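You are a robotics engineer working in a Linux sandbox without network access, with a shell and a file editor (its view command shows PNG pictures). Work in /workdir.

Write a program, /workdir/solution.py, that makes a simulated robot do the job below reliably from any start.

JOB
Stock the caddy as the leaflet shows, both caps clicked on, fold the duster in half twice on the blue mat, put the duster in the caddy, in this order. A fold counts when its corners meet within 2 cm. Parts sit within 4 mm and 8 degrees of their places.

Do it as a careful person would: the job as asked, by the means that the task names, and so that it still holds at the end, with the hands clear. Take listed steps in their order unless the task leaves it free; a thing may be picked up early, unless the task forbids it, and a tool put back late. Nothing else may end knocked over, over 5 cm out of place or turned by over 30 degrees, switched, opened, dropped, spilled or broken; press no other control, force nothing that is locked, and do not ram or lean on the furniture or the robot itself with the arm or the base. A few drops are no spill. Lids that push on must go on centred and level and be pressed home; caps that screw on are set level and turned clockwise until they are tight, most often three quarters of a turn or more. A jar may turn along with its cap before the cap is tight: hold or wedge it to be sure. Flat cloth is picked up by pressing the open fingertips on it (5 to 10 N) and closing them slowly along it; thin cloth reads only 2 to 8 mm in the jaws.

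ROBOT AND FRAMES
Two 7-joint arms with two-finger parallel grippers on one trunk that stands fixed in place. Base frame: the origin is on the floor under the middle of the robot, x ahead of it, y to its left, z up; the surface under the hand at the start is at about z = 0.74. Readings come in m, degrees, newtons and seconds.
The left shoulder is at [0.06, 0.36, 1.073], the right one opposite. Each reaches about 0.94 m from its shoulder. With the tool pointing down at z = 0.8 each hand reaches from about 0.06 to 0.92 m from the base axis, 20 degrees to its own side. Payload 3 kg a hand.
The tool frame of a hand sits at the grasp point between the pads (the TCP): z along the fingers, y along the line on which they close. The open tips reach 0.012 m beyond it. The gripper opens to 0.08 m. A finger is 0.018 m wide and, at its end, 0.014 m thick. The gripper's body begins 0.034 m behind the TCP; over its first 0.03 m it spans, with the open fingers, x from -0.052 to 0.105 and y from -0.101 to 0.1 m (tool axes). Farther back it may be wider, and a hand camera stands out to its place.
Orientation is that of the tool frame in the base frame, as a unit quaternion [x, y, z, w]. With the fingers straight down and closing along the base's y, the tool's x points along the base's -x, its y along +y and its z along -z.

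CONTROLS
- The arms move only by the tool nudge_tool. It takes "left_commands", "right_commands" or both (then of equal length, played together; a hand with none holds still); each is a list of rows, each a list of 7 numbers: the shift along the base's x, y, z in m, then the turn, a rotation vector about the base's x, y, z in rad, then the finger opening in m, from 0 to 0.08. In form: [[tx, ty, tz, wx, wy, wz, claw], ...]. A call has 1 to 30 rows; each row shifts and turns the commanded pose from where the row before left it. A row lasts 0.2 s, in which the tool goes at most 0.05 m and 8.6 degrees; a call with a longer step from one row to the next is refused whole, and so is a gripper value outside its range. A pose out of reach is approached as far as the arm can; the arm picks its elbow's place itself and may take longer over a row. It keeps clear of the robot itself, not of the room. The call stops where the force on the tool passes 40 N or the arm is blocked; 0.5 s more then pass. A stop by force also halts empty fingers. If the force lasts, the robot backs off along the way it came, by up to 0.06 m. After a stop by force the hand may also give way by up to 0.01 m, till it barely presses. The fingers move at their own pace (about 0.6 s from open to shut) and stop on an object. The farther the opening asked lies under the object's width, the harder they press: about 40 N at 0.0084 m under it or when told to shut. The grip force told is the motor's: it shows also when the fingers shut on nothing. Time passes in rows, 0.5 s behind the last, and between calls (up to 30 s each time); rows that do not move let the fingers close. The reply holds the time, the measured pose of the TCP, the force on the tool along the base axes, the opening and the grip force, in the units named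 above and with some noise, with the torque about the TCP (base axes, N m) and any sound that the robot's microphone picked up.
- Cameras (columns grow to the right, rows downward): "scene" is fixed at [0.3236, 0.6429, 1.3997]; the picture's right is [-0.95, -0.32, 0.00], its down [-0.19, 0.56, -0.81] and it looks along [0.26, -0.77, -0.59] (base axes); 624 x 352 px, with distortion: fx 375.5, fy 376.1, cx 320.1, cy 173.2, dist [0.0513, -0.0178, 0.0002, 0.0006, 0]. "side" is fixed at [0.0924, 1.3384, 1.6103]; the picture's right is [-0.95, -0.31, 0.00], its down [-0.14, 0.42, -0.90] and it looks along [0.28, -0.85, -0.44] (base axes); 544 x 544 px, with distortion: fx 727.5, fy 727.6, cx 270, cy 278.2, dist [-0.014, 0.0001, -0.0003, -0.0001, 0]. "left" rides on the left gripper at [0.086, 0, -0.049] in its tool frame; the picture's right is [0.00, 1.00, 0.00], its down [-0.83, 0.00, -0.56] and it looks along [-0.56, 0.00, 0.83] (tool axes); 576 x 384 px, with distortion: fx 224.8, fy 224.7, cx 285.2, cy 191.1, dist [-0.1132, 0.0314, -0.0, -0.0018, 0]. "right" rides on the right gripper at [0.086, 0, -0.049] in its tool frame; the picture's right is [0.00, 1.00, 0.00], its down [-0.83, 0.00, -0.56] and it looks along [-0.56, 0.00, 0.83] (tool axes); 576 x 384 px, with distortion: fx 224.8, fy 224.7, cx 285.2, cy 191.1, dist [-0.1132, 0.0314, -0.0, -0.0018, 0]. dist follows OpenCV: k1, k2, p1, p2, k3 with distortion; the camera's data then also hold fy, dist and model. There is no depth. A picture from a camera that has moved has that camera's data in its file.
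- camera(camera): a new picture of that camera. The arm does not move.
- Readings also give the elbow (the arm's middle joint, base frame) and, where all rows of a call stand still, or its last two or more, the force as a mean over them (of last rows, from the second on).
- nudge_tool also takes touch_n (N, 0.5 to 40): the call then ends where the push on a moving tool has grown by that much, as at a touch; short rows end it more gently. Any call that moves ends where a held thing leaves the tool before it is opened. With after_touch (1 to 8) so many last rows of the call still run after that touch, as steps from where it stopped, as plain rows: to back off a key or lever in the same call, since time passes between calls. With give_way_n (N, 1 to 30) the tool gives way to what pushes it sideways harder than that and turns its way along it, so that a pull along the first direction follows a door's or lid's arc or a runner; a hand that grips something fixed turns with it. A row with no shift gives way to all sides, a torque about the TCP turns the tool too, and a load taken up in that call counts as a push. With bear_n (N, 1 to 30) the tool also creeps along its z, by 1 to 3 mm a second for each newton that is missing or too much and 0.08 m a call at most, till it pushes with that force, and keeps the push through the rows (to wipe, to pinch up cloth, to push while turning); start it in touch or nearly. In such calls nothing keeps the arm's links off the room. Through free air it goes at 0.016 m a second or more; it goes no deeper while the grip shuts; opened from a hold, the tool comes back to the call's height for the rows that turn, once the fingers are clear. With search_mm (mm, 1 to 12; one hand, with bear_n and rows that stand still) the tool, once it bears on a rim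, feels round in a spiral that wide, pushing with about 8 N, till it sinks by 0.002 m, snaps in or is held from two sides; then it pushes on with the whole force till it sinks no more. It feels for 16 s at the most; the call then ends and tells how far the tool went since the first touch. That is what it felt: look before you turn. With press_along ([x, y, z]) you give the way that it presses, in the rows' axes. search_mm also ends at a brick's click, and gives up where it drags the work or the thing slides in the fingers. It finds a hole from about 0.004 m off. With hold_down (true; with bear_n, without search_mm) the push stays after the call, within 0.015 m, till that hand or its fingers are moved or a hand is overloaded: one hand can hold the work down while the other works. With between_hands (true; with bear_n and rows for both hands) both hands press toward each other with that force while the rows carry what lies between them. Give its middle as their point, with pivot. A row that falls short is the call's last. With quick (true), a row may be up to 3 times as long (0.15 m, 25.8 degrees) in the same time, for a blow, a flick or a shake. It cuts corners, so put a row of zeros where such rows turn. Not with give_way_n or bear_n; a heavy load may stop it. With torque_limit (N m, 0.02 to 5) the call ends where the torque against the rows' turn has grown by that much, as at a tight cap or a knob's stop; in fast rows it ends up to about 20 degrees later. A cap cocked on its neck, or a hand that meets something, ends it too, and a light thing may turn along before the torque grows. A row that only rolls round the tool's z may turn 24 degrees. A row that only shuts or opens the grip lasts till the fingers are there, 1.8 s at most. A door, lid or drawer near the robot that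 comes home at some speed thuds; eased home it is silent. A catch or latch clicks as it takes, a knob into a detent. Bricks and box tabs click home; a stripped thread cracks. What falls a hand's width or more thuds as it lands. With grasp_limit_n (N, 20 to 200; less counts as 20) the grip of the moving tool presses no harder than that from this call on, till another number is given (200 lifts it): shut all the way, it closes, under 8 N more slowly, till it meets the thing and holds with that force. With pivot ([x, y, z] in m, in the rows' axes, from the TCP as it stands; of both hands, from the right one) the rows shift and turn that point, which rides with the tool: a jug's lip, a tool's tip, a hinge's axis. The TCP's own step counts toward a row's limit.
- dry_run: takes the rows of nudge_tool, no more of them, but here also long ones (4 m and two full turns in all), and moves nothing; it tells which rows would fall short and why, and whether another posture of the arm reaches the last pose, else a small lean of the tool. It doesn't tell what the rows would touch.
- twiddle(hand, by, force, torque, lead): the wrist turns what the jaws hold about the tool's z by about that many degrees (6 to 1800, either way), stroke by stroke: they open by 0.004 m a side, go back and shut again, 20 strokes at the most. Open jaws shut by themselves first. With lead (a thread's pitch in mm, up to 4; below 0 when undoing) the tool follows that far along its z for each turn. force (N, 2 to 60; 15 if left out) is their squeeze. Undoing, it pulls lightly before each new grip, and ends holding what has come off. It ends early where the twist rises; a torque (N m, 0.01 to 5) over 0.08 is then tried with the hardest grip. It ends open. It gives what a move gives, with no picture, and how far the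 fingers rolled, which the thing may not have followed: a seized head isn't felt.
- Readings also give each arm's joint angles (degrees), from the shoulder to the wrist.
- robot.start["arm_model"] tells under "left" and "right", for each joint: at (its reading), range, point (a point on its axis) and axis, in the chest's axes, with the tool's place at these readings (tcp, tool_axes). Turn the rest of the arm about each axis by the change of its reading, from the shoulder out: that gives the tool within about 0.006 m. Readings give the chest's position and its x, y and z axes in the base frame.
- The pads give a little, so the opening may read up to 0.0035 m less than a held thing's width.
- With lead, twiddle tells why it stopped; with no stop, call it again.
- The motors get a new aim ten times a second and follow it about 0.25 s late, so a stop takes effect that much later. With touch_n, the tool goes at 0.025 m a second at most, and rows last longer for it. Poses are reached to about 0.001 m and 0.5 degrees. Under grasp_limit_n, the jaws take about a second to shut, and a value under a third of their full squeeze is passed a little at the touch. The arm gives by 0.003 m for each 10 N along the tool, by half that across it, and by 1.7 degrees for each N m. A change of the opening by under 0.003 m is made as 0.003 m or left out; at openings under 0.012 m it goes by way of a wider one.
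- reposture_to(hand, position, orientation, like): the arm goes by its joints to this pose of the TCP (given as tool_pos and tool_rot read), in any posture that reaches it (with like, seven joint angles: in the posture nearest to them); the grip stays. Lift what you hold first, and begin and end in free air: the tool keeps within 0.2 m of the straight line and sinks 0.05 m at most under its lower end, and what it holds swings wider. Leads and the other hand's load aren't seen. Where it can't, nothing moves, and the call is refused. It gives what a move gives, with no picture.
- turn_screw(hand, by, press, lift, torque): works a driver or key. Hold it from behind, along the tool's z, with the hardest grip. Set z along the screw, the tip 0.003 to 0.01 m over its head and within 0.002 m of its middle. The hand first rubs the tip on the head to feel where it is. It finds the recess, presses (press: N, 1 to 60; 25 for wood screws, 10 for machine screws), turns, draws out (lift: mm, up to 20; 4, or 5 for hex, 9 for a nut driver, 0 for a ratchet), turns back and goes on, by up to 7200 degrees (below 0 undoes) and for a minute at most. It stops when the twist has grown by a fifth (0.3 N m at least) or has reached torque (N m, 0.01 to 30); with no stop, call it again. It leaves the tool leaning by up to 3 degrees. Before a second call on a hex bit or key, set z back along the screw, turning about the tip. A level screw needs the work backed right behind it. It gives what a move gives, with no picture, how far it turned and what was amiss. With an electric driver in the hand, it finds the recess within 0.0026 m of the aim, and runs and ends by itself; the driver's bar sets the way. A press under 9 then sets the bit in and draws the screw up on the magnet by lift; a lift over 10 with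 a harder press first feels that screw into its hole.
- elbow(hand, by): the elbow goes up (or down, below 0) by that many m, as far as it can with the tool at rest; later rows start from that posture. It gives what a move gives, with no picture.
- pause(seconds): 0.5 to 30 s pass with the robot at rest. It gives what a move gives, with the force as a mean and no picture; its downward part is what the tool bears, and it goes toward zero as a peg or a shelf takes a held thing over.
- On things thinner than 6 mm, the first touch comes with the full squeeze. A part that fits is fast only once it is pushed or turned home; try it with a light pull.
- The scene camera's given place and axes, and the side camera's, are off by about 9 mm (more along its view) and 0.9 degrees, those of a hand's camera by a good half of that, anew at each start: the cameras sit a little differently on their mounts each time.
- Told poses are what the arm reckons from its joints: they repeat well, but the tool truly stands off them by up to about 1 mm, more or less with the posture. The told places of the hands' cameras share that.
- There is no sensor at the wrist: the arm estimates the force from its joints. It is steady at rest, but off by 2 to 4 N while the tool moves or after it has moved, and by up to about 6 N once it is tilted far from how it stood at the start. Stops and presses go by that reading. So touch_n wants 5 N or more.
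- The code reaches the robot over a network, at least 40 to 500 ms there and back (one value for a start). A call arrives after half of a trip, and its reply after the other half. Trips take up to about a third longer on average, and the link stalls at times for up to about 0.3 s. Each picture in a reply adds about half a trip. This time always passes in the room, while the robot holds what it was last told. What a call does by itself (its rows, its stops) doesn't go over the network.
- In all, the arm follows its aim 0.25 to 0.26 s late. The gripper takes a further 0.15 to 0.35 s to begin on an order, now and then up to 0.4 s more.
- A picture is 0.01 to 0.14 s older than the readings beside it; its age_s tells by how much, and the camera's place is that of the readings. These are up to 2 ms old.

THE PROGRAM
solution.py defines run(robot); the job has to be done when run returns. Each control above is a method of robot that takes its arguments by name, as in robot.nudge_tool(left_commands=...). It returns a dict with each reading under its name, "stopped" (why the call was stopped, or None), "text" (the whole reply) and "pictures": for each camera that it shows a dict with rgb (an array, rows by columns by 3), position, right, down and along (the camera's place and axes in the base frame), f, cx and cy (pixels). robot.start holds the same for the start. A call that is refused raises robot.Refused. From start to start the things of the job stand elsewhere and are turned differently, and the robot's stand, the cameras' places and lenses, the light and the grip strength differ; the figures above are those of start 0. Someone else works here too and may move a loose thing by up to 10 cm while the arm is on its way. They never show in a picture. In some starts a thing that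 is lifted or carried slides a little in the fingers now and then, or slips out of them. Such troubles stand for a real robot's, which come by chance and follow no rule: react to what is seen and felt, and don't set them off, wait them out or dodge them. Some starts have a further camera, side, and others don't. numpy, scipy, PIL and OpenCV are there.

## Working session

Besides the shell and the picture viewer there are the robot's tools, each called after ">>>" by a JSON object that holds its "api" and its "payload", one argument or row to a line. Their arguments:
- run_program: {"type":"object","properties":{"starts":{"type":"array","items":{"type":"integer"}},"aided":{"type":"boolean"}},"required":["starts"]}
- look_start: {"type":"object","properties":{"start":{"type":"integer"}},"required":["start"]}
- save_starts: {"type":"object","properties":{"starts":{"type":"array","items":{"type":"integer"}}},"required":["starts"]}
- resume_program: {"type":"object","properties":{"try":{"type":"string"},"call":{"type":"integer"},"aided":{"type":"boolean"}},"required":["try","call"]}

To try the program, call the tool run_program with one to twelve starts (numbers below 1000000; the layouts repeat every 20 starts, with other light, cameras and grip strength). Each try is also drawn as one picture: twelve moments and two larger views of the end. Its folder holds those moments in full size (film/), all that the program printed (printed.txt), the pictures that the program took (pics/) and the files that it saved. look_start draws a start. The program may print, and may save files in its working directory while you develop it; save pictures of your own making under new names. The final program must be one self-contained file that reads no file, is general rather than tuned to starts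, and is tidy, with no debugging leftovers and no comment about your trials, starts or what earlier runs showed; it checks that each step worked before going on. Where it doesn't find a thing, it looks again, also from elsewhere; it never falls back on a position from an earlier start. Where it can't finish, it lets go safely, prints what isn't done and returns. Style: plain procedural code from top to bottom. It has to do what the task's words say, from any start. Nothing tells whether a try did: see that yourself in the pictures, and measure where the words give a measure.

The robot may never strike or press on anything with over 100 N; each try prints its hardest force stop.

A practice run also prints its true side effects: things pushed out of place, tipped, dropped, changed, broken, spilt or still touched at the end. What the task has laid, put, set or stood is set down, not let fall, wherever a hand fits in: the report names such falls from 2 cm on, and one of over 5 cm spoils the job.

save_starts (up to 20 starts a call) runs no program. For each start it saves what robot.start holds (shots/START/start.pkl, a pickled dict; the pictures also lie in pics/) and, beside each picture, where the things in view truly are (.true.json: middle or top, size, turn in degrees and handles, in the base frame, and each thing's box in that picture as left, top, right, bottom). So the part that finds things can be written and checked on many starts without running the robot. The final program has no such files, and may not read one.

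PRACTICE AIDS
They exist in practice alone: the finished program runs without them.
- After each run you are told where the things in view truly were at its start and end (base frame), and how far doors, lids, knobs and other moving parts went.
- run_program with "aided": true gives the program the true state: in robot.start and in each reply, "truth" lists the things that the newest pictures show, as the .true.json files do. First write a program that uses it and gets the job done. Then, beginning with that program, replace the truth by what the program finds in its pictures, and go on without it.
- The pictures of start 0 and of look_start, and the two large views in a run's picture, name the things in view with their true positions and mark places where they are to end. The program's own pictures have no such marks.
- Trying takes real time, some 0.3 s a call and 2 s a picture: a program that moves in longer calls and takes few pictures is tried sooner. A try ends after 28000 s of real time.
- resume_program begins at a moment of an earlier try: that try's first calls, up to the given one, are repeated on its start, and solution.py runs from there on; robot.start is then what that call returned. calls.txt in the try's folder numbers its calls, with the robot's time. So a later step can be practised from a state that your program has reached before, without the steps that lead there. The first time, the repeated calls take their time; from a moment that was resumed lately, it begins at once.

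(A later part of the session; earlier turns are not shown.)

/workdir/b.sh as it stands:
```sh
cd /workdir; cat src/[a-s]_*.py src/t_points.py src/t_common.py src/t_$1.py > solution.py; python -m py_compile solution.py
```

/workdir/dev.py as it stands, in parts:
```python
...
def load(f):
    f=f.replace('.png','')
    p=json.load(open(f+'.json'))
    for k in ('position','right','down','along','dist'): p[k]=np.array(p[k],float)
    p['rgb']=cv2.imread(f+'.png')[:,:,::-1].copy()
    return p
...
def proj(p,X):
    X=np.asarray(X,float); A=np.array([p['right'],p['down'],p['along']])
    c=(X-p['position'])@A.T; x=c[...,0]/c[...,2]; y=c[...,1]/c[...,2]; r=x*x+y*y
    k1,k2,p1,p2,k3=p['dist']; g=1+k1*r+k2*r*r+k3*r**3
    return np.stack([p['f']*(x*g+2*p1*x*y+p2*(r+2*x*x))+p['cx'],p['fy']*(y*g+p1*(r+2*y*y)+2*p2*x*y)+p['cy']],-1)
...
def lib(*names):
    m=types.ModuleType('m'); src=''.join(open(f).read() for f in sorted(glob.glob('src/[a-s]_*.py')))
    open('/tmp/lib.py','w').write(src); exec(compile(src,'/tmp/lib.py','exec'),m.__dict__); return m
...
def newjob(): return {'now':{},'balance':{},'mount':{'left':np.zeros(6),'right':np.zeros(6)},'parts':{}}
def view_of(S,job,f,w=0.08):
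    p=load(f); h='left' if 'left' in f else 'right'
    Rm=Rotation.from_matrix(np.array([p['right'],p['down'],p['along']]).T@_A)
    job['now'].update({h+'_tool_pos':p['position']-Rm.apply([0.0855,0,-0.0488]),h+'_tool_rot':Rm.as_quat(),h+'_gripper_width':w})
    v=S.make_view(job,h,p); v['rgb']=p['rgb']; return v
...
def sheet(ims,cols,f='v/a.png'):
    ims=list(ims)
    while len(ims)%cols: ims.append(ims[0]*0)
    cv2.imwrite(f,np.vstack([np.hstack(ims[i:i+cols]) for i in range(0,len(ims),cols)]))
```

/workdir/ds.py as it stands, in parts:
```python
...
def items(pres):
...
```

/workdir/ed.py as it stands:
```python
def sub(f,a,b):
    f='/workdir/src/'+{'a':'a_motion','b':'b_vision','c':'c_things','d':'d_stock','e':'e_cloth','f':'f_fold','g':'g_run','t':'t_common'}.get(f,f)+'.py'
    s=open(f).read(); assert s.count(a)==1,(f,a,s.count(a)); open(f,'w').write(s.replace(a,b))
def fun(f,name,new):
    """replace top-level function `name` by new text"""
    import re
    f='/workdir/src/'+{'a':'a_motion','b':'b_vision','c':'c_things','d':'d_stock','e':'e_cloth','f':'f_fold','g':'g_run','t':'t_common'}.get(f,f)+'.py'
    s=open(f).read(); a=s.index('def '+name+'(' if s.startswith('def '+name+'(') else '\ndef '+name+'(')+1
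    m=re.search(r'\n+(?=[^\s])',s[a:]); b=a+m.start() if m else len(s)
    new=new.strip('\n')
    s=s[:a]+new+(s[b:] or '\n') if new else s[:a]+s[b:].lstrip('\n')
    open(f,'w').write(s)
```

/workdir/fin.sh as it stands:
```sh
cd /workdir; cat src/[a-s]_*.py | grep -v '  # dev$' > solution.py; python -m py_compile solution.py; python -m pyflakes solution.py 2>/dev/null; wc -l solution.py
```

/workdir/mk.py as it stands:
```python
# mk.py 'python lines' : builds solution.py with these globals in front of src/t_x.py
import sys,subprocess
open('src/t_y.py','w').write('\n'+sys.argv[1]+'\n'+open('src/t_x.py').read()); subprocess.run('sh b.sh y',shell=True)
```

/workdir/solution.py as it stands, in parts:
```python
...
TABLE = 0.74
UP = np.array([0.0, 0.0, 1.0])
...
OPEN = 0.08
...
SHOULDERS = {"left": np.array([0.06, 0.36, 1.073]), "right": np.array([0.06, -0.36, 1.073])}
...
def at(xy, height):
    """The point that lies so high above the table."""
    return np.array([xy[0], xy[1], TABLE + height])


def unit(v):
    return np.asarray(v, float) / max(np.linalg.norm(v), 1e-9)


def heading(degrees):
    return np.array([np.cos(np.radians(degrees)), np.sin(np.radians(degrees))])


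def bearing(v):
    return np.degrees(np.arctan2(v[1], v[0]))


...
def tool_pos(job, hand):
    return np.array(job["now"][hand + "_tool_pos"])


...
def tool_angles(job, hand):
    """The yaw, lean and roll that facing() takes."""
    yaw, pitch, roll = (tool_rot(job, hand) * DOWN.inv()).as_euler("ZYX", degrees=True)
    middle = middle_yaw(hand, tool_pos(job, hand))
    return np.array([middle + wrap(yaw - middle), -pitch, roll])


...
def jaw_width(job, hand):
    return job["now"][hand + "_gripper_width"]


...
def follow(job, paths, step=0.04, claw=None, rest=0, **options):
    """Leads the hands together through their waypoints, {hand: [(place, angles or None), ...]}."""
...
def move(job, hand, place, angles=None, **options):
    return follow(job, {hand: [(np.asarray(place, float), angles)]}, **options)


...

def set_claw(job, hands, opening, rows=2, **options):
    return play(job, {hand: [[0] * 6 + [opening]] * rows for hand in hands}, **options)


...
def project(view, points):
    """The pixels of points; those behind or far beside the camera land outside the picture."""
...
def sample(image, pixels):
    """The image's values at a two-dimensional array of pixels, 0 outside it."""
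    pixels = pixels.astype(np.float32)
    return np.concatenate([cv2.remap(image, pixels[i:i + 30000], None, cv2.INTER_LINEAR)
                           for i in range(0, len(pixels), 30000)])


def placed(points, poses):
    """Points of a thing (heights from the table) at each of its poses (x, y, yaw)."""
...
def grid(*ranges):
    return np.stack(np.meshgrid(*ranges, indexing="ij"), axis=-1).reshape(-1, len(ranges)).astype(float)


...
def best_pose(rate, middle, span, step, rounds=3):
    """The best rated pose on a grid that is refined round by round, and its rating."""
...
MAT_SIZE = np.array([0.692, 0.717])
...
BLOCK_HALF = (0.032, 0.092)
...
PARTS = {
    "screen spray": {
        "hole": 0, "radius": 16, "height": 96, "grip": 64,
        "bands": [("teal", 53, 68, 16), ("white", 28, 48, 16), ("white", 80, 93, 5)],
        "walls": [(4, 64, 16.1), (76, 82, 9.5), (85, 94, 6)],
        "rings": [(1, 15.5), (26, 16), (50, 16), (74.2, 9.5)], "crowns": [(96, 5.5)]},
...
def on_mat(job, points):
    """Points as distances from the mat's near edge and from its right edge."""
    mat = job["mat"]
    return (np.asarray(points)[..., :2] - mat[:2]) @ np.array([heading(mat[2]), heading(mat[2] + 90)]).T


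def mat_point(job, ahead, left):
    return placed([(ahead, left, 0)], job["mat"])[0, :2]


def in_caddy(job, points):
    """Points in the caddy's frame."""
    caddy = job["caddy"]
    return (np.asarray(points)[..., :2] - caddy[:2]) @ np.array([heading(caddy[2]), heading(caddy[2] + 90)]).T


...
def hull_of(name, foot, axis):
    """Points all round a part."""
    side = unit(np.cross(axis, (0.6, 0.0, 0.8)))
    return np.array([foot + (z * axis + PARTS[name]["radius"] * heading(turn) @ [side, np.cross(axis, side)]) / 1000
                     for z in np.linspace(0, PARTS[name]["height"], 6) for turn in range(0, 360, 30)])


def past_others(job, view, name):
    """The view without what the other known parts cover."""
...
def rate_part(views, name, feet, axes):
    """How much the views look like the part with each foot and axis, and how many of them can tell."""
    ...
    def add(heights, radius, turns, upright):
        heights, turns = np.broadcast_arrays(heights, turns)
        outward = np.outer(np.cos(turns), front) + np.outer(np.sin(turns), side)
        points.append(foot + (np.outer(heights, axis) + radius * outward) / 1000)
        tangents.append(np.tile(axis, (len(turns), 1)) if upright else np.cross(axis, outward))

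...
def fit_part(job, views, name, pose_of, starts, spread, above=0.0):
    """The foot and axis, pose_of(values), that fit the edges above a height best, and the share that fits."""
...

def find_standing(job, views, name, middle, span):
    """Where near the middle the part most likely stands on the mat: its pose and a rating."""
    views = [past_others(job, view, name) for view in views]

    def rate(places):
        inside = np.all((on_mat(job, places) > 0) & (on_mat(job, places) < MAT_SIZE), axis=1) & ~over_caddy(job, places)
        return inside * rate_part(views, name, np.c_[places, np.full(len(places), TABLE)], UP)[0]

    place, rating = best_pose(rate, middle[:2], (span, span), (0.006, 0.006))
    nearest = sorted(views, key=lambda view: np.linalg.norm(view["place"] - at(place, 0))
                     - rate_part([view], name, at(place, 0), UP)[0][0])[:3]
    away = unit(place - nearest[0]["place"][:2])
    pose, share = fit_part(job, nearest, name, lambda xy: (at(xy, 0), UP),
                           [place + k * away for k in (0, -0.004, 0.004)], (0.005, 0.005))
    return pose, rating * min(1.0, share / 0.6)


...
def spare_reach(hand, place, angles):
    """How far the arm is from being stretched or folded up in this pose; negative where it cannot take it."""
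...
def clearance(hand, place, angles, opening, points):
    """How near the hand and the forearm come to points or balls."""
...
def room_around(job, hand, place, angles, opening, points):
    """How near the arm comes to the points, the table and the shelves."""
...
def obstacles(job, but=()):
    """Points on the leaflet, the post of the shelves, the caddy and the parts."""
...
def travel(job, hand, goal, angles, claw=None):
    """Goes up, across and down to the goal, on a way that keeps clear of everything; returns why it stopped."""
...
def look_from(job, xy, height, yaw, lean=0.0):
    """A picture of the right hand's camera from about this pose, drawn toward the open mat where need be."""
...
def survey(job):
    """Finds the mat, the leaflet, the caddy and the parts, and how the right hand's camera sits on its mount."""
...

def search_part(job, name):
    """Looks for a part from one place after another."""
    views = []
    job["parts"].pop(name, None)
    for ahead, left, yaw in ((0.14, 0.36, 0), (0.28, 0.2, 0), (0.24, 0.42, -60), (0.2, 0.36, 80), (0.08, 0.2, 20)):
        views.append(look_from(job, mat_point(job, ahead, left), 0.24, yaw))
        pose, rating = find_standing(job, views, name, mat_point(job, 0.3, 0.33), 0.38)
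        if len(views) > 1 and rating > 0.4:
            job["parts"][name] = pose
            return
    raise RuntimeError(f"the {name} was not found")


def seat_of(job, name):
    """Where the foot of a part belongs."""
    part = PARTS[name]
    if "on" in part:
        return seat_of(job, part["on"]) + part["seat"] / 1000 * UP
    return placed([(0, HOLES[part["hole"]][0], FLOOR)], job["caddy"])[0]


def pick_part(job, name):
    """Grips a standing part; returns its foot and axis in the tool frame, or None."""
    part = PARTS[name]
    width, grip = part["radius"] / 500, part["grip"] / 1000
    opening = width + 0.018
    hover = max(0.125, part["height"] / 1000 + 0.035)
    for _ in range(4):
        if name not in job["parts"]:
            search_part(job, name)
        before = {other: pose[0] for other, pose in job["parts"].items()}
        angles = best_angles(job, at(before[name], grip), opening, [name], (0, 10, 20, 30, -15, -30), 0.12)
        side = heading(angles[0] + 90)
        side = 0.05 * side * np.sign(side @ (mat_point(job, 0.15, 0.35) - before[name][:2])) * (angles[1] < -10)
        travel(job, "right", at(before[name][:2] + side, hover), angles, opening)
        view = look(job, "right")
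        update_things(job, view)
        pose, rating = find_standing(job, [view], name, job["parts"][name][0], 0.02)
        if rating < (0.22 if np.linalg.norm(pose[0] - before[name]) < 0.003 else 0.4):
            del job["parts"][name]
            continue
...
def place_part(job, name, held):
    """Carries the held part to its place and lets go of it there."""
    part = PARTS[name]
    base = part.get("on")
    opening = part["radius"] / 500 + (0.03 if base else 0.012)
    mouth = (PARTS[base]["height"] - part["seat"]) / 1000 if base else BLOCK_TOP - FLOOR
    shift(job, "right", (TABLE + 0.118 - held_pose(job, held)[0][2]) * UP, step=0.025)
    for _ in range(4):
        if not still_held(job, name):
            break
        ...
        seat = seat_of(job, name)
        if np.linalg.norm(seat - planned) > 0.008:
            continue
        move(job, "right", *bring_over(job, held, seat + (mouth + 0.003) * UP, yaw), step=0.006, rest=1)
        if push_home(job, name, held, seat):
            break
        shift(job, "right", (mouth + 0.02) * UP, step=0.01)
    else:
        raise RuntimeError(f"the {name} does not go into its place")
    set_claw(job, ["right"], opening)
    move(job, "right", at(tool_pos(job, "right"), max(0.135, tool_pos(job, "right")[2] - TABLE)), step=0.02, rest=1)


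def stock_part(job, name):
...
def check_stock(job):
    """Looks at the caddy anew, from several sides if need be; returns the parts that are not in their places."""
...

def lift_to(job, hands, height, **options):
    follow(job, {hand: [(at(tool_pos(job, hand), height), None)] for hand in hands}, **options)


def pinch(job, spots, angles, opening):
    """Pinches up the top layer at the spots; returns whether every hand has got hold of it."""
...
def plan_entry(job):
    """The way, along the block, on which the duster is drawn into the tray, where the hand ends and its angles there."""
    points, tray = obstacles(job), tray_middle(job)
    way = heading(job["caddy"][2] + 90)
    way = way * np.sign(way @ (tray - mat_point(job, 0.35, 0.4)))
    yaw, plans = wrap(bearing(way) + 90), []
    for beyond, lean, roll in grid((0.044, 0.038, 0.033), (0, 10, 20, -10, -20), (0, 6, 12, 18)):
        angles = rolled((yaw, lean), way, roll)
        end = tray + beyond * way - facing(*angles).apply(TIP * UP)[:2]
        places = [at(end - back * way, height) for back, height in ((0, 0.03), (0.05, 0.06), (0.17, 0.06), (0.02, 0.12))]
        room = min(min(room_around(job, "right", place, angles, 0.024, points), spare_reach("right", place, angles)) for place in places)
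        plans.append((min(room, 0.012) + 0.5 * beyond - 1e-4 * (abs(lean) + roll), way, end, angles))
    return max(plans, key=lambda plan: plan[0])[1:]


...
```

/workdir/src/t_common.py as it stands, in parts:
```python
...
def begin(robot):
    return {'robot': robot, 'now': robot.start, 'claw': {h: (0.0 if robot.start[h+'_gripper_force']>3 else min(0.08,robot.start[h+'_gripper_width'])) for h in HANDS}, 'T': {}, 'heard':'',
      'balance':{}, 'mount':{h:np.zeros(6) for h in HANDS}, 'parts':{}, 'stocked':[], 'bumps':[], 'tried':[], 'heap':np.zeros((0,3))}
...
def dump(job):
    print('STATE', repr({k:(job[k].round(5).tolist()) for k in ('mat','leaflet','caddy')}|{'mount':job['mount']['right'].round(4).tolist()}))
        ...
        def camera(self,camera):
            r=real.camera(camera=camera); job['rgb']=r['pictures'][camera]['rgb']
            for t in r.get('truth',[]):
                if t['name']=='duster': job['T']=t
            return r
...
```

View /workdir/v/a.png

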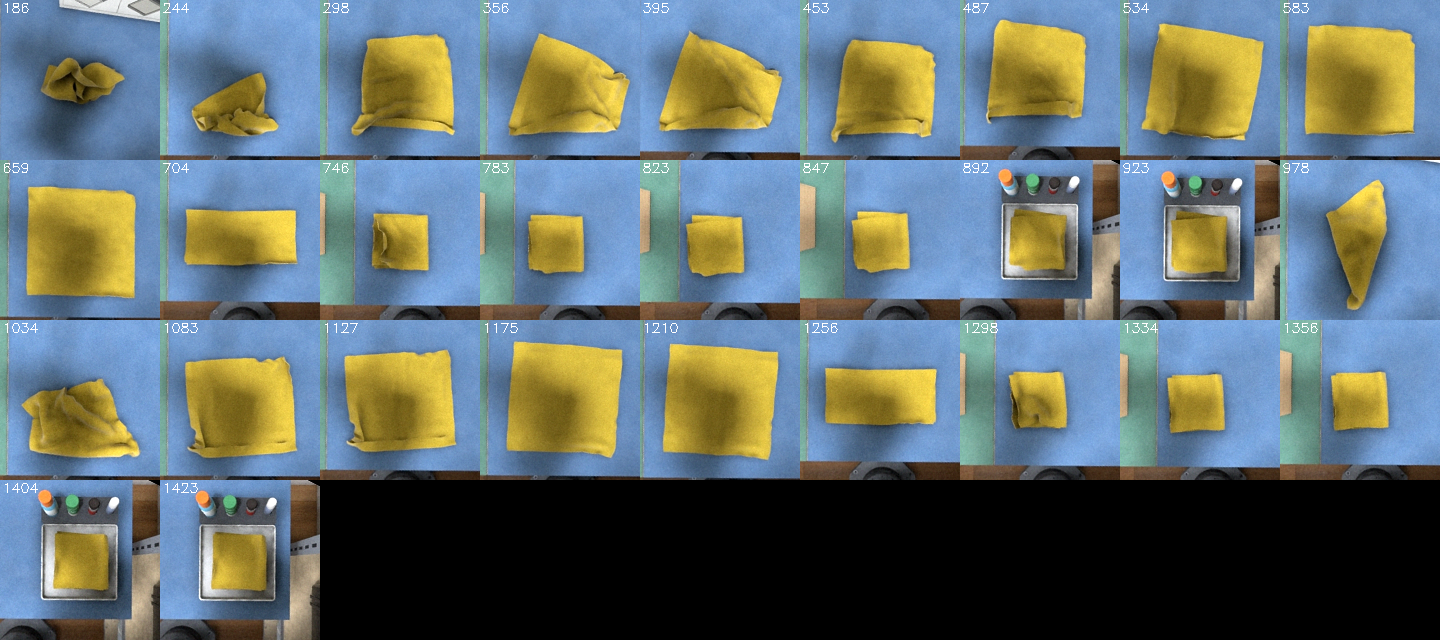

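```bash
cd /workdir && cat src/t_points.py | cut -c1-60,230-300 && cat src/t_x.py src/t_stock.py src/t_all.py && head -60 runs/072_start219/printed.txt | cut -c1-200 && cat dev.py
```

```text
POINTS={}
POINTS[436.1]={'mat': [0.4012, -0.5668, 0.0], 'leaflet': [0.
POINTS[368.2]={'mat': [0.3988, -0.5152, 0.0], 'leaflet': [0.
POINTS[457.1]={'mat': [0.4988, -0.5164, 0.0], 'leaflet': [0.
POINTS[417.8]={'mat': [0.3988, -0.5152, 0.0], 'leaflet': [0.
POINTS[462.4]={'mat': [0.3988, -0.5152, 0.0], 'leaflet': [0.
POINTS[400.0]={'mat': [0.1988, -0.5152, -0.12], 'leaflet': [
POINTS[509.3]={'mat': [0.3988, -0.5152, 0.0], 'leaflet': [0.
POINTS[314.3]={'mat': [0.4988, -0.5176, 0.0], 'leaflet': [0.
POINTS[575.8]={'mat': [0.4012, -0.6176, 0.2], 'leaflet': [0.
POINTS[296.8]={'mat': [0.399, -0.5154, -0.16667], 'leaflet':
POINTS[571.5]={'mat': [0.44884, -0.56752, -0.06], 'leaflet':
POINTS[501.3]={'mat': [0.4, -0.5164, 0.0], 'leaflet': [0.86,

def run(robot):
    job=resumed(robot); o=see_duster(job); c=corners_of(o)
    if sides_of(c).min()>.2:
        for k in range(2):
            for i in (0,3): smooth_corner(job,c,i,0)
            o=see_duster(job); c=corners_of(o)
        fold_once(job,o); fold_again(job,see_duster(job)); o=see_duster(job); c=corners_of(o)
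    smooth(job,c[2:].mean(0),unit(c[3]-c[0])); o=see_duster(job); c=corners_of(o)
    smooth_corner(job,c,3,0); o=see_duster(job); c=corners_of(o)
    see_corners(job,c,.006)
    print(' '*2000)

def run(robot):
    job = begin(robot)
    try:
        survey(job)
        for name in PARTS:
            stock_part(job, name)
    except RuntimeError as e: print('FAILED', e)
    dump(job)
    print(' '*2500)

CYCLES=1
calib [ 0.665 -0.385  0.014 -4.352 -1.252 -3.192  0.528  0.135 -0.242] 1.0
screen spray [ 0.562  -0.1215  0.74  ] 0.65
spray cap [ 0.6699 -0.1228  0.74  ] 0.68
swab tube [ 0.736  -0.4019  0.74  ] 0.87
tube cap [ 0.7854 -0.2868  0.74  ] 0.81
dusting brush [ 0.5497 -0.1838  0.74  ] 0.84
key cleaner [ 0.6696 -0.2659  0.74  ] 0.79
hover screen spray [85.  0.] [ 0.5619 -0.1212  0.74  ] 0.86
  grip [ 0.5619 -0.1213  0.8039] 0.0306
  held 0.88 0.88 [-0.  -0.1 -0. ] [-0.  0. -0.]
  over 79.0 [ 0.6648 -0.3847 -0.0029]
  touch 0.0001  [0.6 0.  0.1]
  moved? key cleaner [ 0.7906 -0.3587  0.74  ] 0.15
  seated screen spray [0. 0. 0.] 0.85
hover spray cap [89.  0.] [ 0.6698 -0.1221  0.74  ] 0.68
  grip [ 0.6705 -0.1221  0.7575] 0.0245
STOP 66.6 stopped in row 5 (right hand): the held thing left the tool; the commanded pose  
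  seated spray cap [0. 0. 0.] 0.0
  search spray cap [ 0.6546 -0.1208  0.74  ] 0.52
  search spray cap [ 0.6559 -0.117   0.74  ] 0.49
hover spray cap [7. 0.] [ 0.6555 -0.1199  0.74  ] 0.73
  grip [ 0.6558 -0.12    0.7573] 0.0316
hover spray cap [7. 0.] [ 0.6554 -0.1228  0.74  ] 0.61
  grip [ 0.6561 -0.1225  0.7567] 0.0238
  held 0.33 0.54 [ 0.8 -0.   6.4] [-28.1  -0.    7.5]
  over 41.0 [ 0.6649 -0.3847  0.0175]
  touch 0.0154  [ 0.9  0.6 15.4]
STOP 117.0 stopped in row 4 (right hand): it sank and bears again, or is held from two side [([0.6546, -0.3235, 0.8469], [0.2699, -0.3899, 1.321], [-17.0, 26.6, 23.1, 126.1, 58.9, 10.1, -96.7])]
NOTE 117.0 {'the right tool went since the first touch': [-0.0037, 0.0015, -0.0066]}
  searched 0.0078  [-2.3  2.   7.8]
  held 0.45 0.45 [-0.1  0.3  0. ] [-0.1  0.   0.1]
  over 41.0 [ 0.6646 -0.3846  0.019 ]
  touch 0.0156  [ 0.9  0.4 15.6]
STOP 141.8 stopped in row 4 (right hand): it sank and bears again, or is held from two side [([0.6558, -0.3232, 0.8458], [0.269, -0.3411, 1.323], [4.8, 25.3, 0.6, 124.0, 72.7, 17.6, -103.8])]
NOTE 141.8 {'the right tool went since the first touch': [-0.0022, 0.0022, -0.008]}
  searched -0.0018  [-1.   2.8 -1.8]
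  pressed -0.0087 
  held 0.45 0.45 [-0.  -0.1  2.2] [ 0.1  0.  -0.1]
  over 41.0 [ 0.6648 -0.3847 -0.036 ]
  touch -0.0041  [ 0.2  0.8 -4.1]
  pressed -0.0095 
  held 0.4 0.58 [-7.3 -0.3  4.3] [ 5.9 -0.  -2.9]
  over 41.0 [ 0.6646 -0.3846 -0.0156]
  touch -0.0036  [ 0.  -0.3 -3.6]
  pressed -0.0113 
Stopped: the spray cap does not go into its place.
Not done: the spray cap is not in its place.
Not done: the swab tube is not in its place.
Not done: the tube cap is not in its place.
Not done: the dusting brush is not in its place.
Not done: the key cleaner is not in its place.
Not done: the duster does not lie in the caddy with its corners together.
END 179.3                                                                                                                                                                                               
import json,cv2,numpy as np,glob
def load(f):
    f=f.replace('.png','')
    p=json.load(open(f+'.json'))
    for k in ('position','right','down','along','dist'): p[k]=np.array(p[k],float)
    p['rgb']=cv2.imread(f+'.png')[:,:,::-1].copy()
    return p
def K(p): return np.array([[p['f'],0,p['cx']],[0,p['fy'],p['cy']],[0,0,1]])
def proj(p,X):
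    X=np.asarray(X,float); A=np.array([p['right'],p['down'],p['along']])
    c=(X-p['position'])@A.T; x=c[...,0]/c[...,2]; y=c[...,1]/c[...,2]; r=x*x+y*y
    k1,k2,p1,p2,k3=p['dist']; g=1+k1*r+k2*r*r+k3*r**3
    return np.stack([p['f']*(x*g+2*p1*x*y+p2*(r+2*x*x))+p['cx'],p['fy']*(y*g+p1*(r+2*y*y)+2*p2*x*y)+p['cy']],-1)
def ortho(p,c,z,half,res):
    t=np.arange(-half,half,res)
    X=np.stack(np.broadcast_arrays(c[0]-t[:,None],c[1]-t[None,:],z),-1)
    uv=proj(p,X).astype(np.float32)
    return cv2.remap(p['rgb'],uv[...,0],uv[...,1],cv2.INTER_CUBIC)
def ray(p,uv):
    x=cv2.undistortPoints(np.array(uv,float).reshape(-1,1,2),K(p),p['dist']).reshape(2)
    d=x[0]*p['right']+x[1]*p['down']+p['along']; return d/np.linalg.norm(d)
def tri(obs):
    A=np.zeros((3,3));b=np.zeros(3)
    for p,uv in obs:
        d=ray(p,uv);M=np.eye(3)-np.outer(d,d);A+=M;b+=M@p['position']
    return np.linalg.solve(A,b)
import types,pickle
from scipy.spatial.transform import Rotation
def lib(*names):
    m=types.ModuleType('m'); src=''.join(open(f).read() for f in sorted(glob.glob('src/[a-s]_*.py')))
    open('/tmp/lib.py','w').write(src); exec(compile(src,'/tmp/lib.py','exec'),m.__dict__); return m
_A=np.array([[0,1,0],[-0.827,0,-0.5622],[-0.5622,0,0.827]])
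def newjob(): return {'now':{},'balance':{},'mount':{'left':np.zeros(6),'right':np.zeros(6)},'parts':{}}
def view_of(S,job,f,w=0.08):
    p=load(f); h='left' if 'left' in f else 'right'
    Rm=Rotation.from_matrix(np.array([p['right'],p['down'],p['along']]).T@_A)
    job['now'].update({h+'_tool_pos':p['position']-Rm.apply([0.0855,0,-0.0488]),h+'_tool_rot':Rm.as_quat(),h+'_gripper_width':w})
    v=S.make_view(job,h,p); v['rgb']=p['rgb']; return v
def truths(s):
    T={}
    for f in glob.glob(f'shots/{s}/pics/*.true.json'):
        for t in json.load(open(f))['things']: T[t['name']+('_t' if 'top' in t else '')]=t
    return T
np.set_printoptions(precision=4,suppress=True,linewidth=200)
def overlay(S,v,name,foot,axis=np.array([0,0,1.]),half=60,k=3):
    _,P,_=S.part_outline(v,name,np.array(foot,float),axis); uv=S.project(v,P); c=uv.mean(0).round()
    M=np.array([[k,0,-k*(c[0]-half)],[0,k,-k*(c[1]-half)]],float)
    im=cv2.warpAffine(np.clip(v['rgb'][:,:,::-1]*1.6,0,255).astype(np.uint8),M,(2*half*k,2*half*k),flags=cv2.INTER_CUBIC)
    for p in uv: cv2.circle(im,tuple(((p-c+half)*k).round().astype(int)),1,(0,255,255),-1)
    return cv2.rotate(im,cv2.ROTATE_180)
def sheet(ims,cols,f='v/a.png'):
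    ims=list(ims)
    while len(ims)%cols: ims.append(ims[0]*0)
    cv2.imwrite(f,np.vstack([np.hstack(ims[i:i+cols]) for i in range(0,len(ims),cols)]))
```

```bash
cd /workdir && sed -n 30,75p runs/072_start219/calls.txt | tr '\n' ';'; echo; sed -n 30,75p runs/062_start21/calls.txt | tr '\n' ';'; echo; head -50 runs/062_start21/printed.txt | cut -c1-200; ls runs/072_start219/pics | grep png | tr '\n' ' '; ls runs/062_start21/pics | grep png | tr '\n' ' '
```

```text
30 54.2 s nudge_tool;31 55.8 s nudge_tool;32 55.8 s camera;33 59.9 s nudge_tool;34 59.9 s camera;35 62.4 s nudge_tool;36 64.7 s nudge_tool;37 66.6 s nudge_tool;38 68.1 s nudge_tool;39 69.1 s nudge_tool;40 69.1 s camera;41 73.0 s nudge_tool;42 73.1 s camera;43 76.1 s nudge_tool;44 76.1 s camera;45 81.3 s nudge_tool;46 81.3 s camera;47 84.3 s nudge_tool;48 86.1 s nudge_tool;49 87.4 s nudge_tool;50 90.0 s nudge_tool;51 90.0 s camera;52 92.7 s nudge_tool;53 95.2 s nudge_tool;54 96.9 s nudge_tool;55 99.2 s nudge_tool;56 99.2 s camera;57 103.1 s nudge_tool;58 105.0 s nudge_tool;59 117.0 s nudge_tool;60 118.1 s nudge_tool;61 119.7 s nudge_tool;62 121.1 s nudge_tool;63 122.5 s reposture_to;64 122.6 s camera;65 127.4 s nudge_tool;66 129.3 s nudge_tool;67 141.8 s nudge_tool;68 143.4 s nudge_tool;69 145.3 s nudge_tool;70 146.9 s nudge_tool;71 148.4 s nudge_tool;72 148.4 s camera;73 154.1 s nudge_tool;74 157.1 s nudge_tool;75 158.6 s nudge_tool;
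30 67.9 s nudge_tool;31 68.3 s camera;32 72.2 s nudge_tool;33 72.7 s camera;34 76.2 s nudge_tool;35 78.8 s nudge_tool;36 80.7 s nudge_tool;37 82.9 s nudge_tool;38 84.7 s nudge_tool;39 86.1 s nudge_tool;40 86.5 s camera;41 91.2 s nudge_tool;42 91.6 s camera;43 95.1 s nudge_tool;44 95.7 s camera;45 99.6 s nudge_tool;46 100.1 s camera;47 106.9 s nudge_tool;48 107.4 s camera;49 111.2 s nudge_tool;50 116.5 s nudge_tool;51 117.0 s camera;52 120.3 s nudge_tool;53 123.1 s nudge_tool;54 125.1 s nudge_tool;55 127.2 s nudge_tool;56 127.6 s camera;57 133.2 s nudge_tool;58 135.0 s nudge_tool;59 152.5 s nudge_tool;60 154.2 s nudge_tool;61 156.1 s nudge_tool;62 158.1 s nudge_tool;63 158.5 s camera;64 160.7 s nudge_tool;65 162.5 s nudge_tool;66 179.8 s nudge_tool;67 181.4 s nudge_tool;68 183.3 s nudge_tool;69 185.2 s nudge_tool;70 185.6 s camera;71 188.0 s nudge_tool;72 189.6 s nudge_tool;73 207.3 s nudge_tool;74 208.9 s nudge_tool;75 210.9 s nudge_tool;
calib [ 0.665 -0.385 -0.205  3.194 -1.932 -1.197  0.355 -0.302  0.191] 0.99
screen spray [ 0.7525 -0.1997  0.74  ] 0.6
spray cap [ 0.6892 -0.203   0.74  ] 0.66
swab tube [ 0.6219 -0.2323  0.74  ] 0.81
tube cap [ 0.5824 -0.1348  0.74  ] 0.66
dusting brush [ 0.7926 -0.3712  0.74  ] 0.94
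key cleaner [ 0.7675 -0.2944  0.74  ] 0.86
hover screen spray [36.  0.] [ 0.7519 -0.2001  0.74  ] 0.75
  grip [ 0.752  -0.2006  0.8042] 0.0312
  held 0.93 0.93 [ 0.  -0.   0.1] [ 0.2  0.  -0. ]
  over 34.0 [ 0.6649 -0.385  -0.3045]
  touch 0.0  [ 1.4 -0.3  0. ]
  seated screen spray [0.7 0.5 0. ] 0.95
hover spray cap [ 52. -30.] [ 0.6894 -0.203   0.74  ] 0.87
  grip [ 0.6894 -0.2032  0.757 ] 0.024
STOP 80.7 stopped in row 5 (right hand): the held thing left the tool; the commanded pose  
  seated spray cap [0.6 0.9 0. ] 0.47
  search spray cap [0.5818 0.0627 0.74  ] 0.03
  search spray cap [ 0.6788 -0.2583  0.74  ] 0.29
  search spray cap [ 0.6783 -0.2589  0.74  ] 0.58
  moved? spray cap [ 0.679  -0.2585  0.74  ] 0.72
hover spray cap [ 24. -15.] [ 0.679  -0.2585  0.74  ] 0.75
STOP 111.2 stopped in row 10 (right hand): the force on the tool passed its limit at 43 N ( [([0.682, -0.258, 0.7734], [0.3369, -0.2971, 1.2341], [14.0, 45.9, -4.0, 93.8, -2.8, 54.8, -10.1])]
  moved? spray cap [ 0.6787 -0.259   0.74  ] 0.94
hover spray cap [-66.   0.] [ 0.6787 -0.259   0.74  ] 0.94
  grip [ 0.6788 -0.2593  0.757 ] 0.0246
  held 0.7 1.0 [-0.7 -0.2 -0.4] [2.5 0.  0.1]
  over -64.0 [ 0.665  -0.385  -0.2688]
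  touch 0.0221  [ 1.1 -0.4 22.1]
NOTE 152.5 {'the right tool went since the first touch': [-0.0001, -0.0001, -0.0001]}
  searched 0.0218  [ 2.  -1.2 21.8]
  held 1.0 1.0 [ 0.1 -0.  -0.1] [0. 0. 0.]
  over -64.0 [ 0.665  -0.385  -0.2688]
  touch 0.022  [ 0.7 -0.1 22. ]
NOTE 179.8 {'the right tool went since the first touch': [0.0005, 0.0003, -0.0002]}
  searched 0.022  [ 0.8  0.1 22. ]
  held 1.0 1.0 [ 0.   0.  -0.1] [0. 0. 0.]
  over -64.0 [ 0.665  -0.385  -0.2688]
  touch 0.022  [ 1.5 -0.2 22. ]
NOTE 207.3 {'the right tool went since the first touch': [0.0006, -0.0001, 0.0]}
  searched 0.0219  [ 2.1 -0.4 21.9]
  held 1.0 1.0 [-0.  0.  0.] [ 0. -0.  0.]
  over -64.0 [ 0.665  -0.385  -0.2688]
  touch 0.0221  [ 0.7 -0.3 22.1]
NOTE 234.6 {'the right tool went since the first touch': [0.0005, -0.0001, -0.0002]}
  searched 0.0221  [ 1.1 -0.1 22.1]
FAILED the spray cap does not go into its place
                                                                                                                                                                                                        
000_left.png 000_right.png 000_scene.png 000_side.png 003_left.png 004_right.png 008_right.png 010_right.png 013_right.png 015_right.png 018_right.png 020_right.png 023_right.png 027_right.png 033_right.png 040_right.png 042_right.png 050_right.png 052_right.png 055_right.png 058_right.png 064_right.png 071_right.png 081_right.png 091_right.png 098_right.png 000_left.png 000_right.png 000_scene.png 000_side.png 003_left.png 005_right.png 009_right.png 012_right.png 014_right.png 017_right.png 019_right.png 022_right.png 024_right.png 027_right.png 033_right.png 040_right.png 043_right.png 052_right.png 055_right.png 057_right.png 060_right.png 063_right.png 067_right.png 073_right.png 082_right.png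 091_right.png 100_right.png 
```

```bash
cd /workdir && python - <<'E'
from dev import *
ims=[]
for f,xy in (('072_start219/pics/042',(.67,-.122)),('072_start219/pics/052',(.656,-.12)),('072_start219/pics/058',(.656,-.12)),('072_start219/pics/064',(.656,-.122)),('062_start21/pics/043',(.689,-.203)),('062_start21/pics/057',(.679,-.2585)),('062_start21/pics/063',(.679,-.2585)),('062_start21/pics/067',(.679,-.259))):
    p=load('runs/'+f+'_right'); c=proj(p,[*xy,.753]); k=3; h=45
    M=np.array([[k,0,-k*(c[0]-h)],[0,k,-k*(c[1]-h)]],float)
    im=cv2.warpAffine(p['rgb'][:,:,::-1].copy(),M,(2*h*k,2*h*k),flags=cv2.INTER_CUBIC); im=np.clip(im*(235/np.percentile(im,99)),0,255).astype(np.uint8)
    ims.append(cv2.rotate(im,cv2.ROTATE_180))
sheet(ims,4)
E
```

```text
(no output)
```

View /workdir/v/a.png

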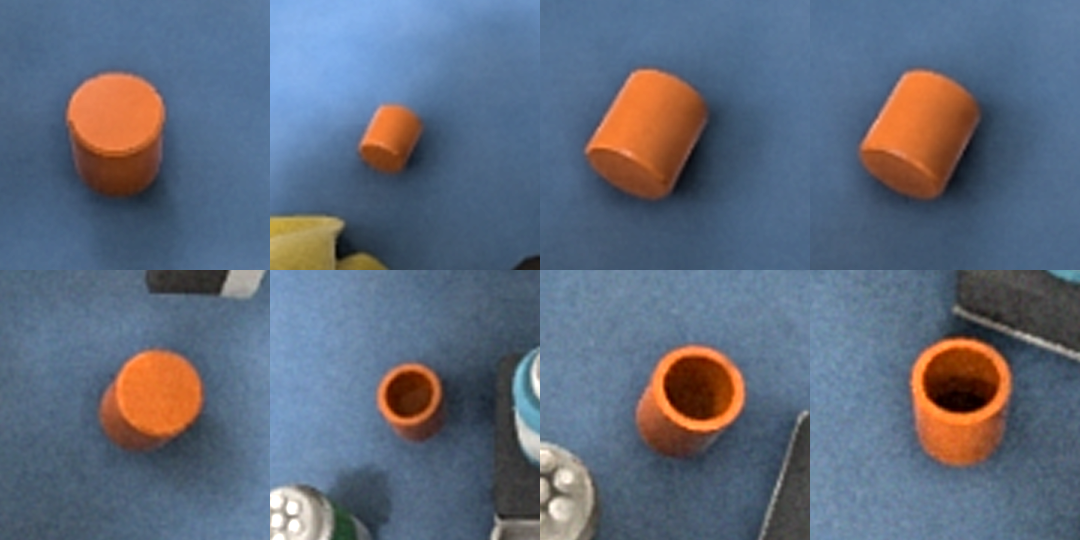

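```bash
cd /workdir && python - <<'E'
from ed import *
fun('c','find_standing','''
def may_rest_at(job, places):
    """Which places lie on the mat or in the tray."""
    on_block = np.all(np.abs(in_caddy(job, places)) < BLOCK_HALF, axis=1)
    return np.all((on_mat(job, places) > 0) & (on_mat(job, places) < MAT_SIZE), axis=1) & ~on_block


def find_standing(job, views, name, middle, span, enough=0.6):
    """Where near the middle the part most likely stands: its pose, and a rating that wants enough of its outline to fit."""
    def rate(places):
        return may_rest_at(job, places) * rate_part(views, name, np.c_[places, np.full(len(places), TABLE)], UP)[0]

    views = [past_others(job, view, name) for view in views]
    place, rating = best_pose(rate, middle[:2], (span, span), (0.006, 0.006))
    nearest = sorted(views, key=lambda view: np.linalg.norm(view["place"] - at(place, 0))
                     - rate_part([view], name, at(place, 0), UP)[0][0])[:3]
    away = unit(place - nearest[0]["place"][:2])
    pose, share = fit_part(job, nearest, name, lambda xy: (at(xy, 0), UP),
                           [place + k * away for k in (0, -0.004, 0.004)], (0.005, 0.005))
    if enough == 1: print("    standing", pose[0].round(4), round(rating, 2), round(share, 2))  # dev
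    return pose, rating * min(1.0, share / enough)


def find_lying(job, views, name, middle, span):
    """Where near the middle the part most likely lies on its side: its pose and a rating."""
    def pose_of(values):
        ends = placed(grid(np.array([0, 1000]) - PARTS[name]["height"] / 2, 0, PARTS[name]["radius"]) / 1000, values)
        return ends[..., 0, :], ends[..., 1, :] - ends[..., 0, :]

    def rate(poses):
        return may_rest_at(job, poses) * rate_part(views, name, *pose_of(poses))[0]

    views = [past_others(job, view, name) for view in views]
    rough, rating = best_pose(rate, (*middle[:2], 0), (span, span, 180), (0.008, 0.008, 15))
    turns = range(0, 180, 15) if "on" in PARTS[name] else (0, -5, 5)
    pose, share = fit_part(job, views, name, pose_of, [rough + (0, 0, turn) for turn in turns], (0.005, 0.005, 10))
    print("    lying", pose[0].round(4), round(bearing(pose[1])), round(rating, 2), round(share, 2))  # dev
    return pose, rating * share


def find_resting(job, views, name, middle, span):
    """The better rated of the poses in which the part may stand or lie."""
    return max(find_standing(job, views, name, middle, span, 1), find_lying(job, views, name, middle, span), key=lambda found: found[1])


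def open_end_first(views, name, foot, axis):
    """The pose of a cap with its foot at the open end, which is darker inside than on its rim."""
    ends = [(foot, axis), (foot + PARTS[name]["height"] / 1000 * axis, -axis)]
    view, near = max(((view, k) for view in views for k in (0, 1)),
                     key=lambda seen: unit(ends[seen[1]][0] - seen[0]["place"]) @ ends[seen[1]][1])
    middle = ends[near][0]
    spokes = hull_of(name, *ends[near])[:12] - middle
    rim, inside = sample(view["light"], project(view, np.array([middle + 0.88 * spokes, middle + 0.4 * spokes]))).mean(axis=1)
    print("    hollow", round(rim - inside, 2))  # dev
    return ends[near if rim - inside > 0.18 else 1 - near]
''')
fun('d','search_part','''
def search_part(job, name):
    """Looks for a part from one place after another, and from close by at what may be it; returns its foot and axis."""
    views = []
    for ahead, left, yaw in ((0.14, 0.36, 0), (0.28, 0.2, 0), (0.24, 0.42, -60), (0.2, 0.36, 80), (0.08, 0.2, 20), (0.14, 0.55, 0)):
        views.append(look_from(job, mat_point(job, ahead, left), 0.24, yaw))
        if len(views) < 2:
            continue
        pose, rating = find_resting(job, views, name, mat_point(job, 0.3, 0.33), 0.38)
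        if rating > 0.15:
            middle = hull_of(name, *pose).mean(axis=0)[:2]
            close = [look_from(job, middle - 0.05 * heading(turn), 0.135, turn) for turn in (-10, 80)]
            pose, rating = find_resting(job, close, name, middle, 0.04)
            print("  search", name, pose[0].round(4), round(rating, 2))  # dev
            if rating > 0.3:
                return open_end_first(close, name, *pose) if "on" in PARTS[name] else pose
    raise RuntimeError(f"the {name} was not found")


def room_to_work(job, place, angles, opening, points):
    return min(spare_reach("right", place, angles), room_around(job, "right", place, angles, opening, points))


def set_aside(job, name, side, lean, height):
    """Sets the held part down on a free spot, with the hand so high and facing to this side (1 or -1) of the arm."""
    def across(spot):
        return bearing(spot - SHOULDERS["right"]) + 90

    def merit(spot):
        room = min(min(spare_reach("right", at(spot, high), (across(spot), tilt)),
                       clearance("right", at(spot, high), (across(spot), tilt), OPEN, points))
                   for tilt, high in ((-45, 0.016), (side * lean, height)))
        return min(room, 0.04) + 0.02 * min(on_mat(job, spot)[0], 0.2)

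    points = np.vstack([obstacles(job), job["heap"]])
    spot = max(placed(grid(np.arange(0.06, 0.34, 0.03), np.arange(0.25, 0.66, 0.03), 0), job["mat"]), key=merit)
    print("  aside", spot.round(3), round(merit(spot), 3), side, lean, height)  # dev
    lift_to(job, ["right"], 0.18, step=0.02)
    travel(job, "right", at(spot, height + 0.03), (across(spot) + 90 * (side - 1), lean))
    lift_to(job, ["right"], height, step=0.004, touch_n=6)
    set_claw(job, ["right"], PARTS[name]["radius"] / 500 + 0.03)
    lift_to(job, ["right"], 0.135, step=0.02)


def turn_part(job, name, foot, axis):
    """Turns a fallen part a quarter toward upright, or else lays it where there is room for that."""
    def merit(angles):
        return min(room_to_work(job, place + rise * UP, angles, opening, points) for rise in (0, 0.06, 0.12))

    grip, opening = PARTS[name]["grip"] / 1000, PARTS[name]["radius"] / 500 + 0.018
    place, points = at(foot + grip * axis, 0.016), np.vstack([obstacles(job), job["heap"]])
    yaws = bearing(axis) + np.array([-360, 0, 360]) if axis[2] > -0.5 else np.arange(-90, 181, 15)
    angles = max(grid(yaws, -45), key=merit)
    if merit(angles) > 0.005:
        side, lean, height = 1, np.interp(grip, (0.02, 0.054), (27, 45)), max(grip, 0.02)
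    else:
        angles = max(grid(np.append(yaws, yaws + 180), (0, 10, -15, 20, -30)), key=lambda angles: min(merit(angles), 0.012))
        side, lean, height = 1 if angles[0] in yaws else -1, angles[1], 0.016
    print("  turn", name, place.round(4), axis.round(2), angles.round(), round(merit(angles), 3))  # dev
    if travel(job, "right", at(place, 0.135), angles, opening) or move(job, "right", place, angles, step=0.01, rest=1):
        return
    set_claw(job, ["right"], 0, grasp_limit_n=30)
    print("  gripped", jaw_width(job, "right"), tool_pos(job, "right"), tool_angles(job, "right").round())  # dev
    set_aside(job, name, side, lean, height)


def recover_part(job, name):
    """Finds a lost part, and stands it upright if it has fallen over."""
    for _ in range(8):
        foot, axis = search_part(job, name)
        if axis[2] > 0.5:
            job["parts"][name] = (foot, axis)
            return
        turn_part(job, name, foot, axis)
    raise RuntimeError(f"the {name} has fallen over and cannot be stood upright")
''')
sub('d','''            search_part(job, name)
        before''','''            recover_part(job, name)
        before''')
sub('d','''    else:
        raise RuntimeError(f"the {name} does not go into its place")
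''','''    else:
        set_aside(job, name, 1, min(lean, 25), part["grip"] / 1000)
        return
''')
sub('d','"""Carries the held part to its place and lets go of it there."""','"""Carries the held part to its place and lets go of it there, or sets it aside if it does not go in."""')
sub('f','min(min(room_around(job, "right", place, angles, 0.024, points), spare_reach("right", place, angles)) for place in places)','min(room_to_work(job, place, angles, 0.024, points) for place in places)')
fun('e','lift_to','')
sub('a','''def set_claw(''','''def lift_to(job, hands, height, **options):
    follow(job, {hand: [(at(tool_pos(job, hand), height), None)] for hand in hands}, **options)


def set_claw(''')
E
cat > src/t_x.py <<'E'

def tr(job,name):
    r=job['robot'].camera(camera='scene')
    print('  TRUE',job['now']['clock'],[{k:v for k,v in t.items() if k not in('box','name','size','boxes')} for t in r.get('truth',[]) if t['name']==name])
_turn=turn_part
def turn_part(job,name,foot,axis):
    tr(job,name); _turn(job,name,foot,axis)
def run(robot):
    job=begin(robot); survey(job); dump(job)
    rng=np.random.default_rng(int(abs(job['mount']['right'][0])*1e4))
    for name in PARTS:
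        print('==',name,job['now']['clock'])
        try:
            if pick_part(job,name) is not None:
                lift_to(job,['right'],.17,step=.02)
                a=tool_angles(job,'right'); cap='on' in PARTS[name]
                move(job,'right',at(tool_pos(job,'right'),.15),(a[0],a[1]+rng.uniform(25,45)*(-1 if a[1]>=0 else 1)))
                set_claw(job,['right'],.07,rows=8)
            stock_part(job,name)
        except RuntimeError as e:
            print('FAILED',e); tr(job,name)
    print(check_stock(job),job['now']['clock'],' '*2500)
E
python mk.py "" && python -m pyflakes solution.py
```

```text
python3.13: No module named pyflakes
```

```bash
cd /workdir && grep -c "def recover_part" solution.py src/d_stock.py; cat > lint.py <<'E'
# undefined globals, unused globals, unused locals/arguments, long lines
import ast,builtins,sys
src=open('solution.py').read(); tree=ast.parse(src); top=set()
for n in tree.body:
    if isinstance(n,ast.FunctionDef): top.add(n.name)
    elif isinstance(n,(ast.Import,ast.ImportFrom)): top|={a.asname or a.name for a in n.names}
    else: top|={x.id for x in ast.walk(n) if isinstance(x,ast.Name) and isinstance(x.ctx,ast.Store)}
loads=lambda n:{x.id for x in ast.walk(n) if isinstance(x,ast.Name) and isinstance(x.ctx,ast.Load)}
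if top-loads(tree)-{'run'}: print('unused globals',top-loads(tree)-{'run'})
for n in tree.body:
    if isinstance(n,ast.FunctionDef):
        own={x.id for x in ast.walk(n) if isinstance(x,ast.Name) and isinstance(x.ctx,ast.Store)}|{x.arg for x in ast.walk(n) if isinstance(x,ast.arg)}|{x.name for x in ast.walk(n) if isinstance(x,(ast.FunctionDef,ast.ExceptHandler,ast.ClassDef)) and x is not n and x.name}
        u=loads(n)-own-top-set(dir(builtins)); v=own-loads(n)-{'_'}
        if u: print(n.name,'undefined',u)
        if v: print(n.name,'unused',v)
L=src.split('\n'); print(len(L),'lines, longest',max(map(len,L)),', over 120:',sum(len(l)>120 for l in L))
E
sed -i 's#python -m pyflakes solution.py 2>/dev/null; wc -l solution.py#python lint.py#' fin.sh; sh fin.sh
python - <<'E'
from dev import *
import time
S=lib()
for d,mount,far,close in (('072_start219',[-4.352,-1.252,-3.192,0.528,0.135,-0.242],('052','055'),('058','055')),('062_start21',[3.194,-1.932,-1.197,0.355,-0.302,0.191],('055','057','060'),('063','067'))):
    job=newjob(); job['mount']['right']=np.array(mount); job['mat']=np.array([.401,-.5155,0]); job['caddy']=np.array([.665,-.385,0])
    V=lambda ks:[view_of(S,job,f'runs/{d}/pics/{k}_right',.05) for k in ks]
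    t=time.time(); pose,r=S.find_resting(job,V(far),'spray cap',S.mat_point(job,.3,.33),.38); print(round(time.time()-t,1),'s')
    pose,r=S.find_resting(job,V(close),'spray cap',S.hull_of('spray cap',*pose).mean(0),.04); print(S.open_end_first(V(close),'spray cap',*pose),round(time.time()-t,1))
E
python mk.py ""
```

```text
solution.py:1
src/d_stock.py:1
still_held unused {'name'}
bring_over unused {'job'}
1833 lines, longest 143 , over 120: 64
    standing [ 0.6559 -0.117   0.74  ] 0.72 0.4
    lying [ 0.6683 -0.1208  0.7525] 164 0.96 0.89
7.7 s
    standing [ 0.6557 -0.1198  0.74  ] 0.72 0.38
    lying [ 0.6682 -0.1209  0.7525] 164 0.92 0.85
    hollow 0.05
(array([ 0.6682, -0.1209,  0.7525]), array([-0.9598,  0.2806,  0.    ])) 11.2
    standing [ 0.6783 -0.2588  0.74  ] 0.44 0.77
    lying [ 0.6695 -0.249   0.7525] -39 0.54 0.57
6.0 s
    standing [ 0.6788 -0.2587  0.74  ] 0.78 0.71
    lying [ 0.6585 -0.2485  0.7525] -19 0.68 0.45
    hollow 1.43
(array([ 0.6788, -0.2587,  0.766 ]), array([-0., -0., -1.])) 8.7
```

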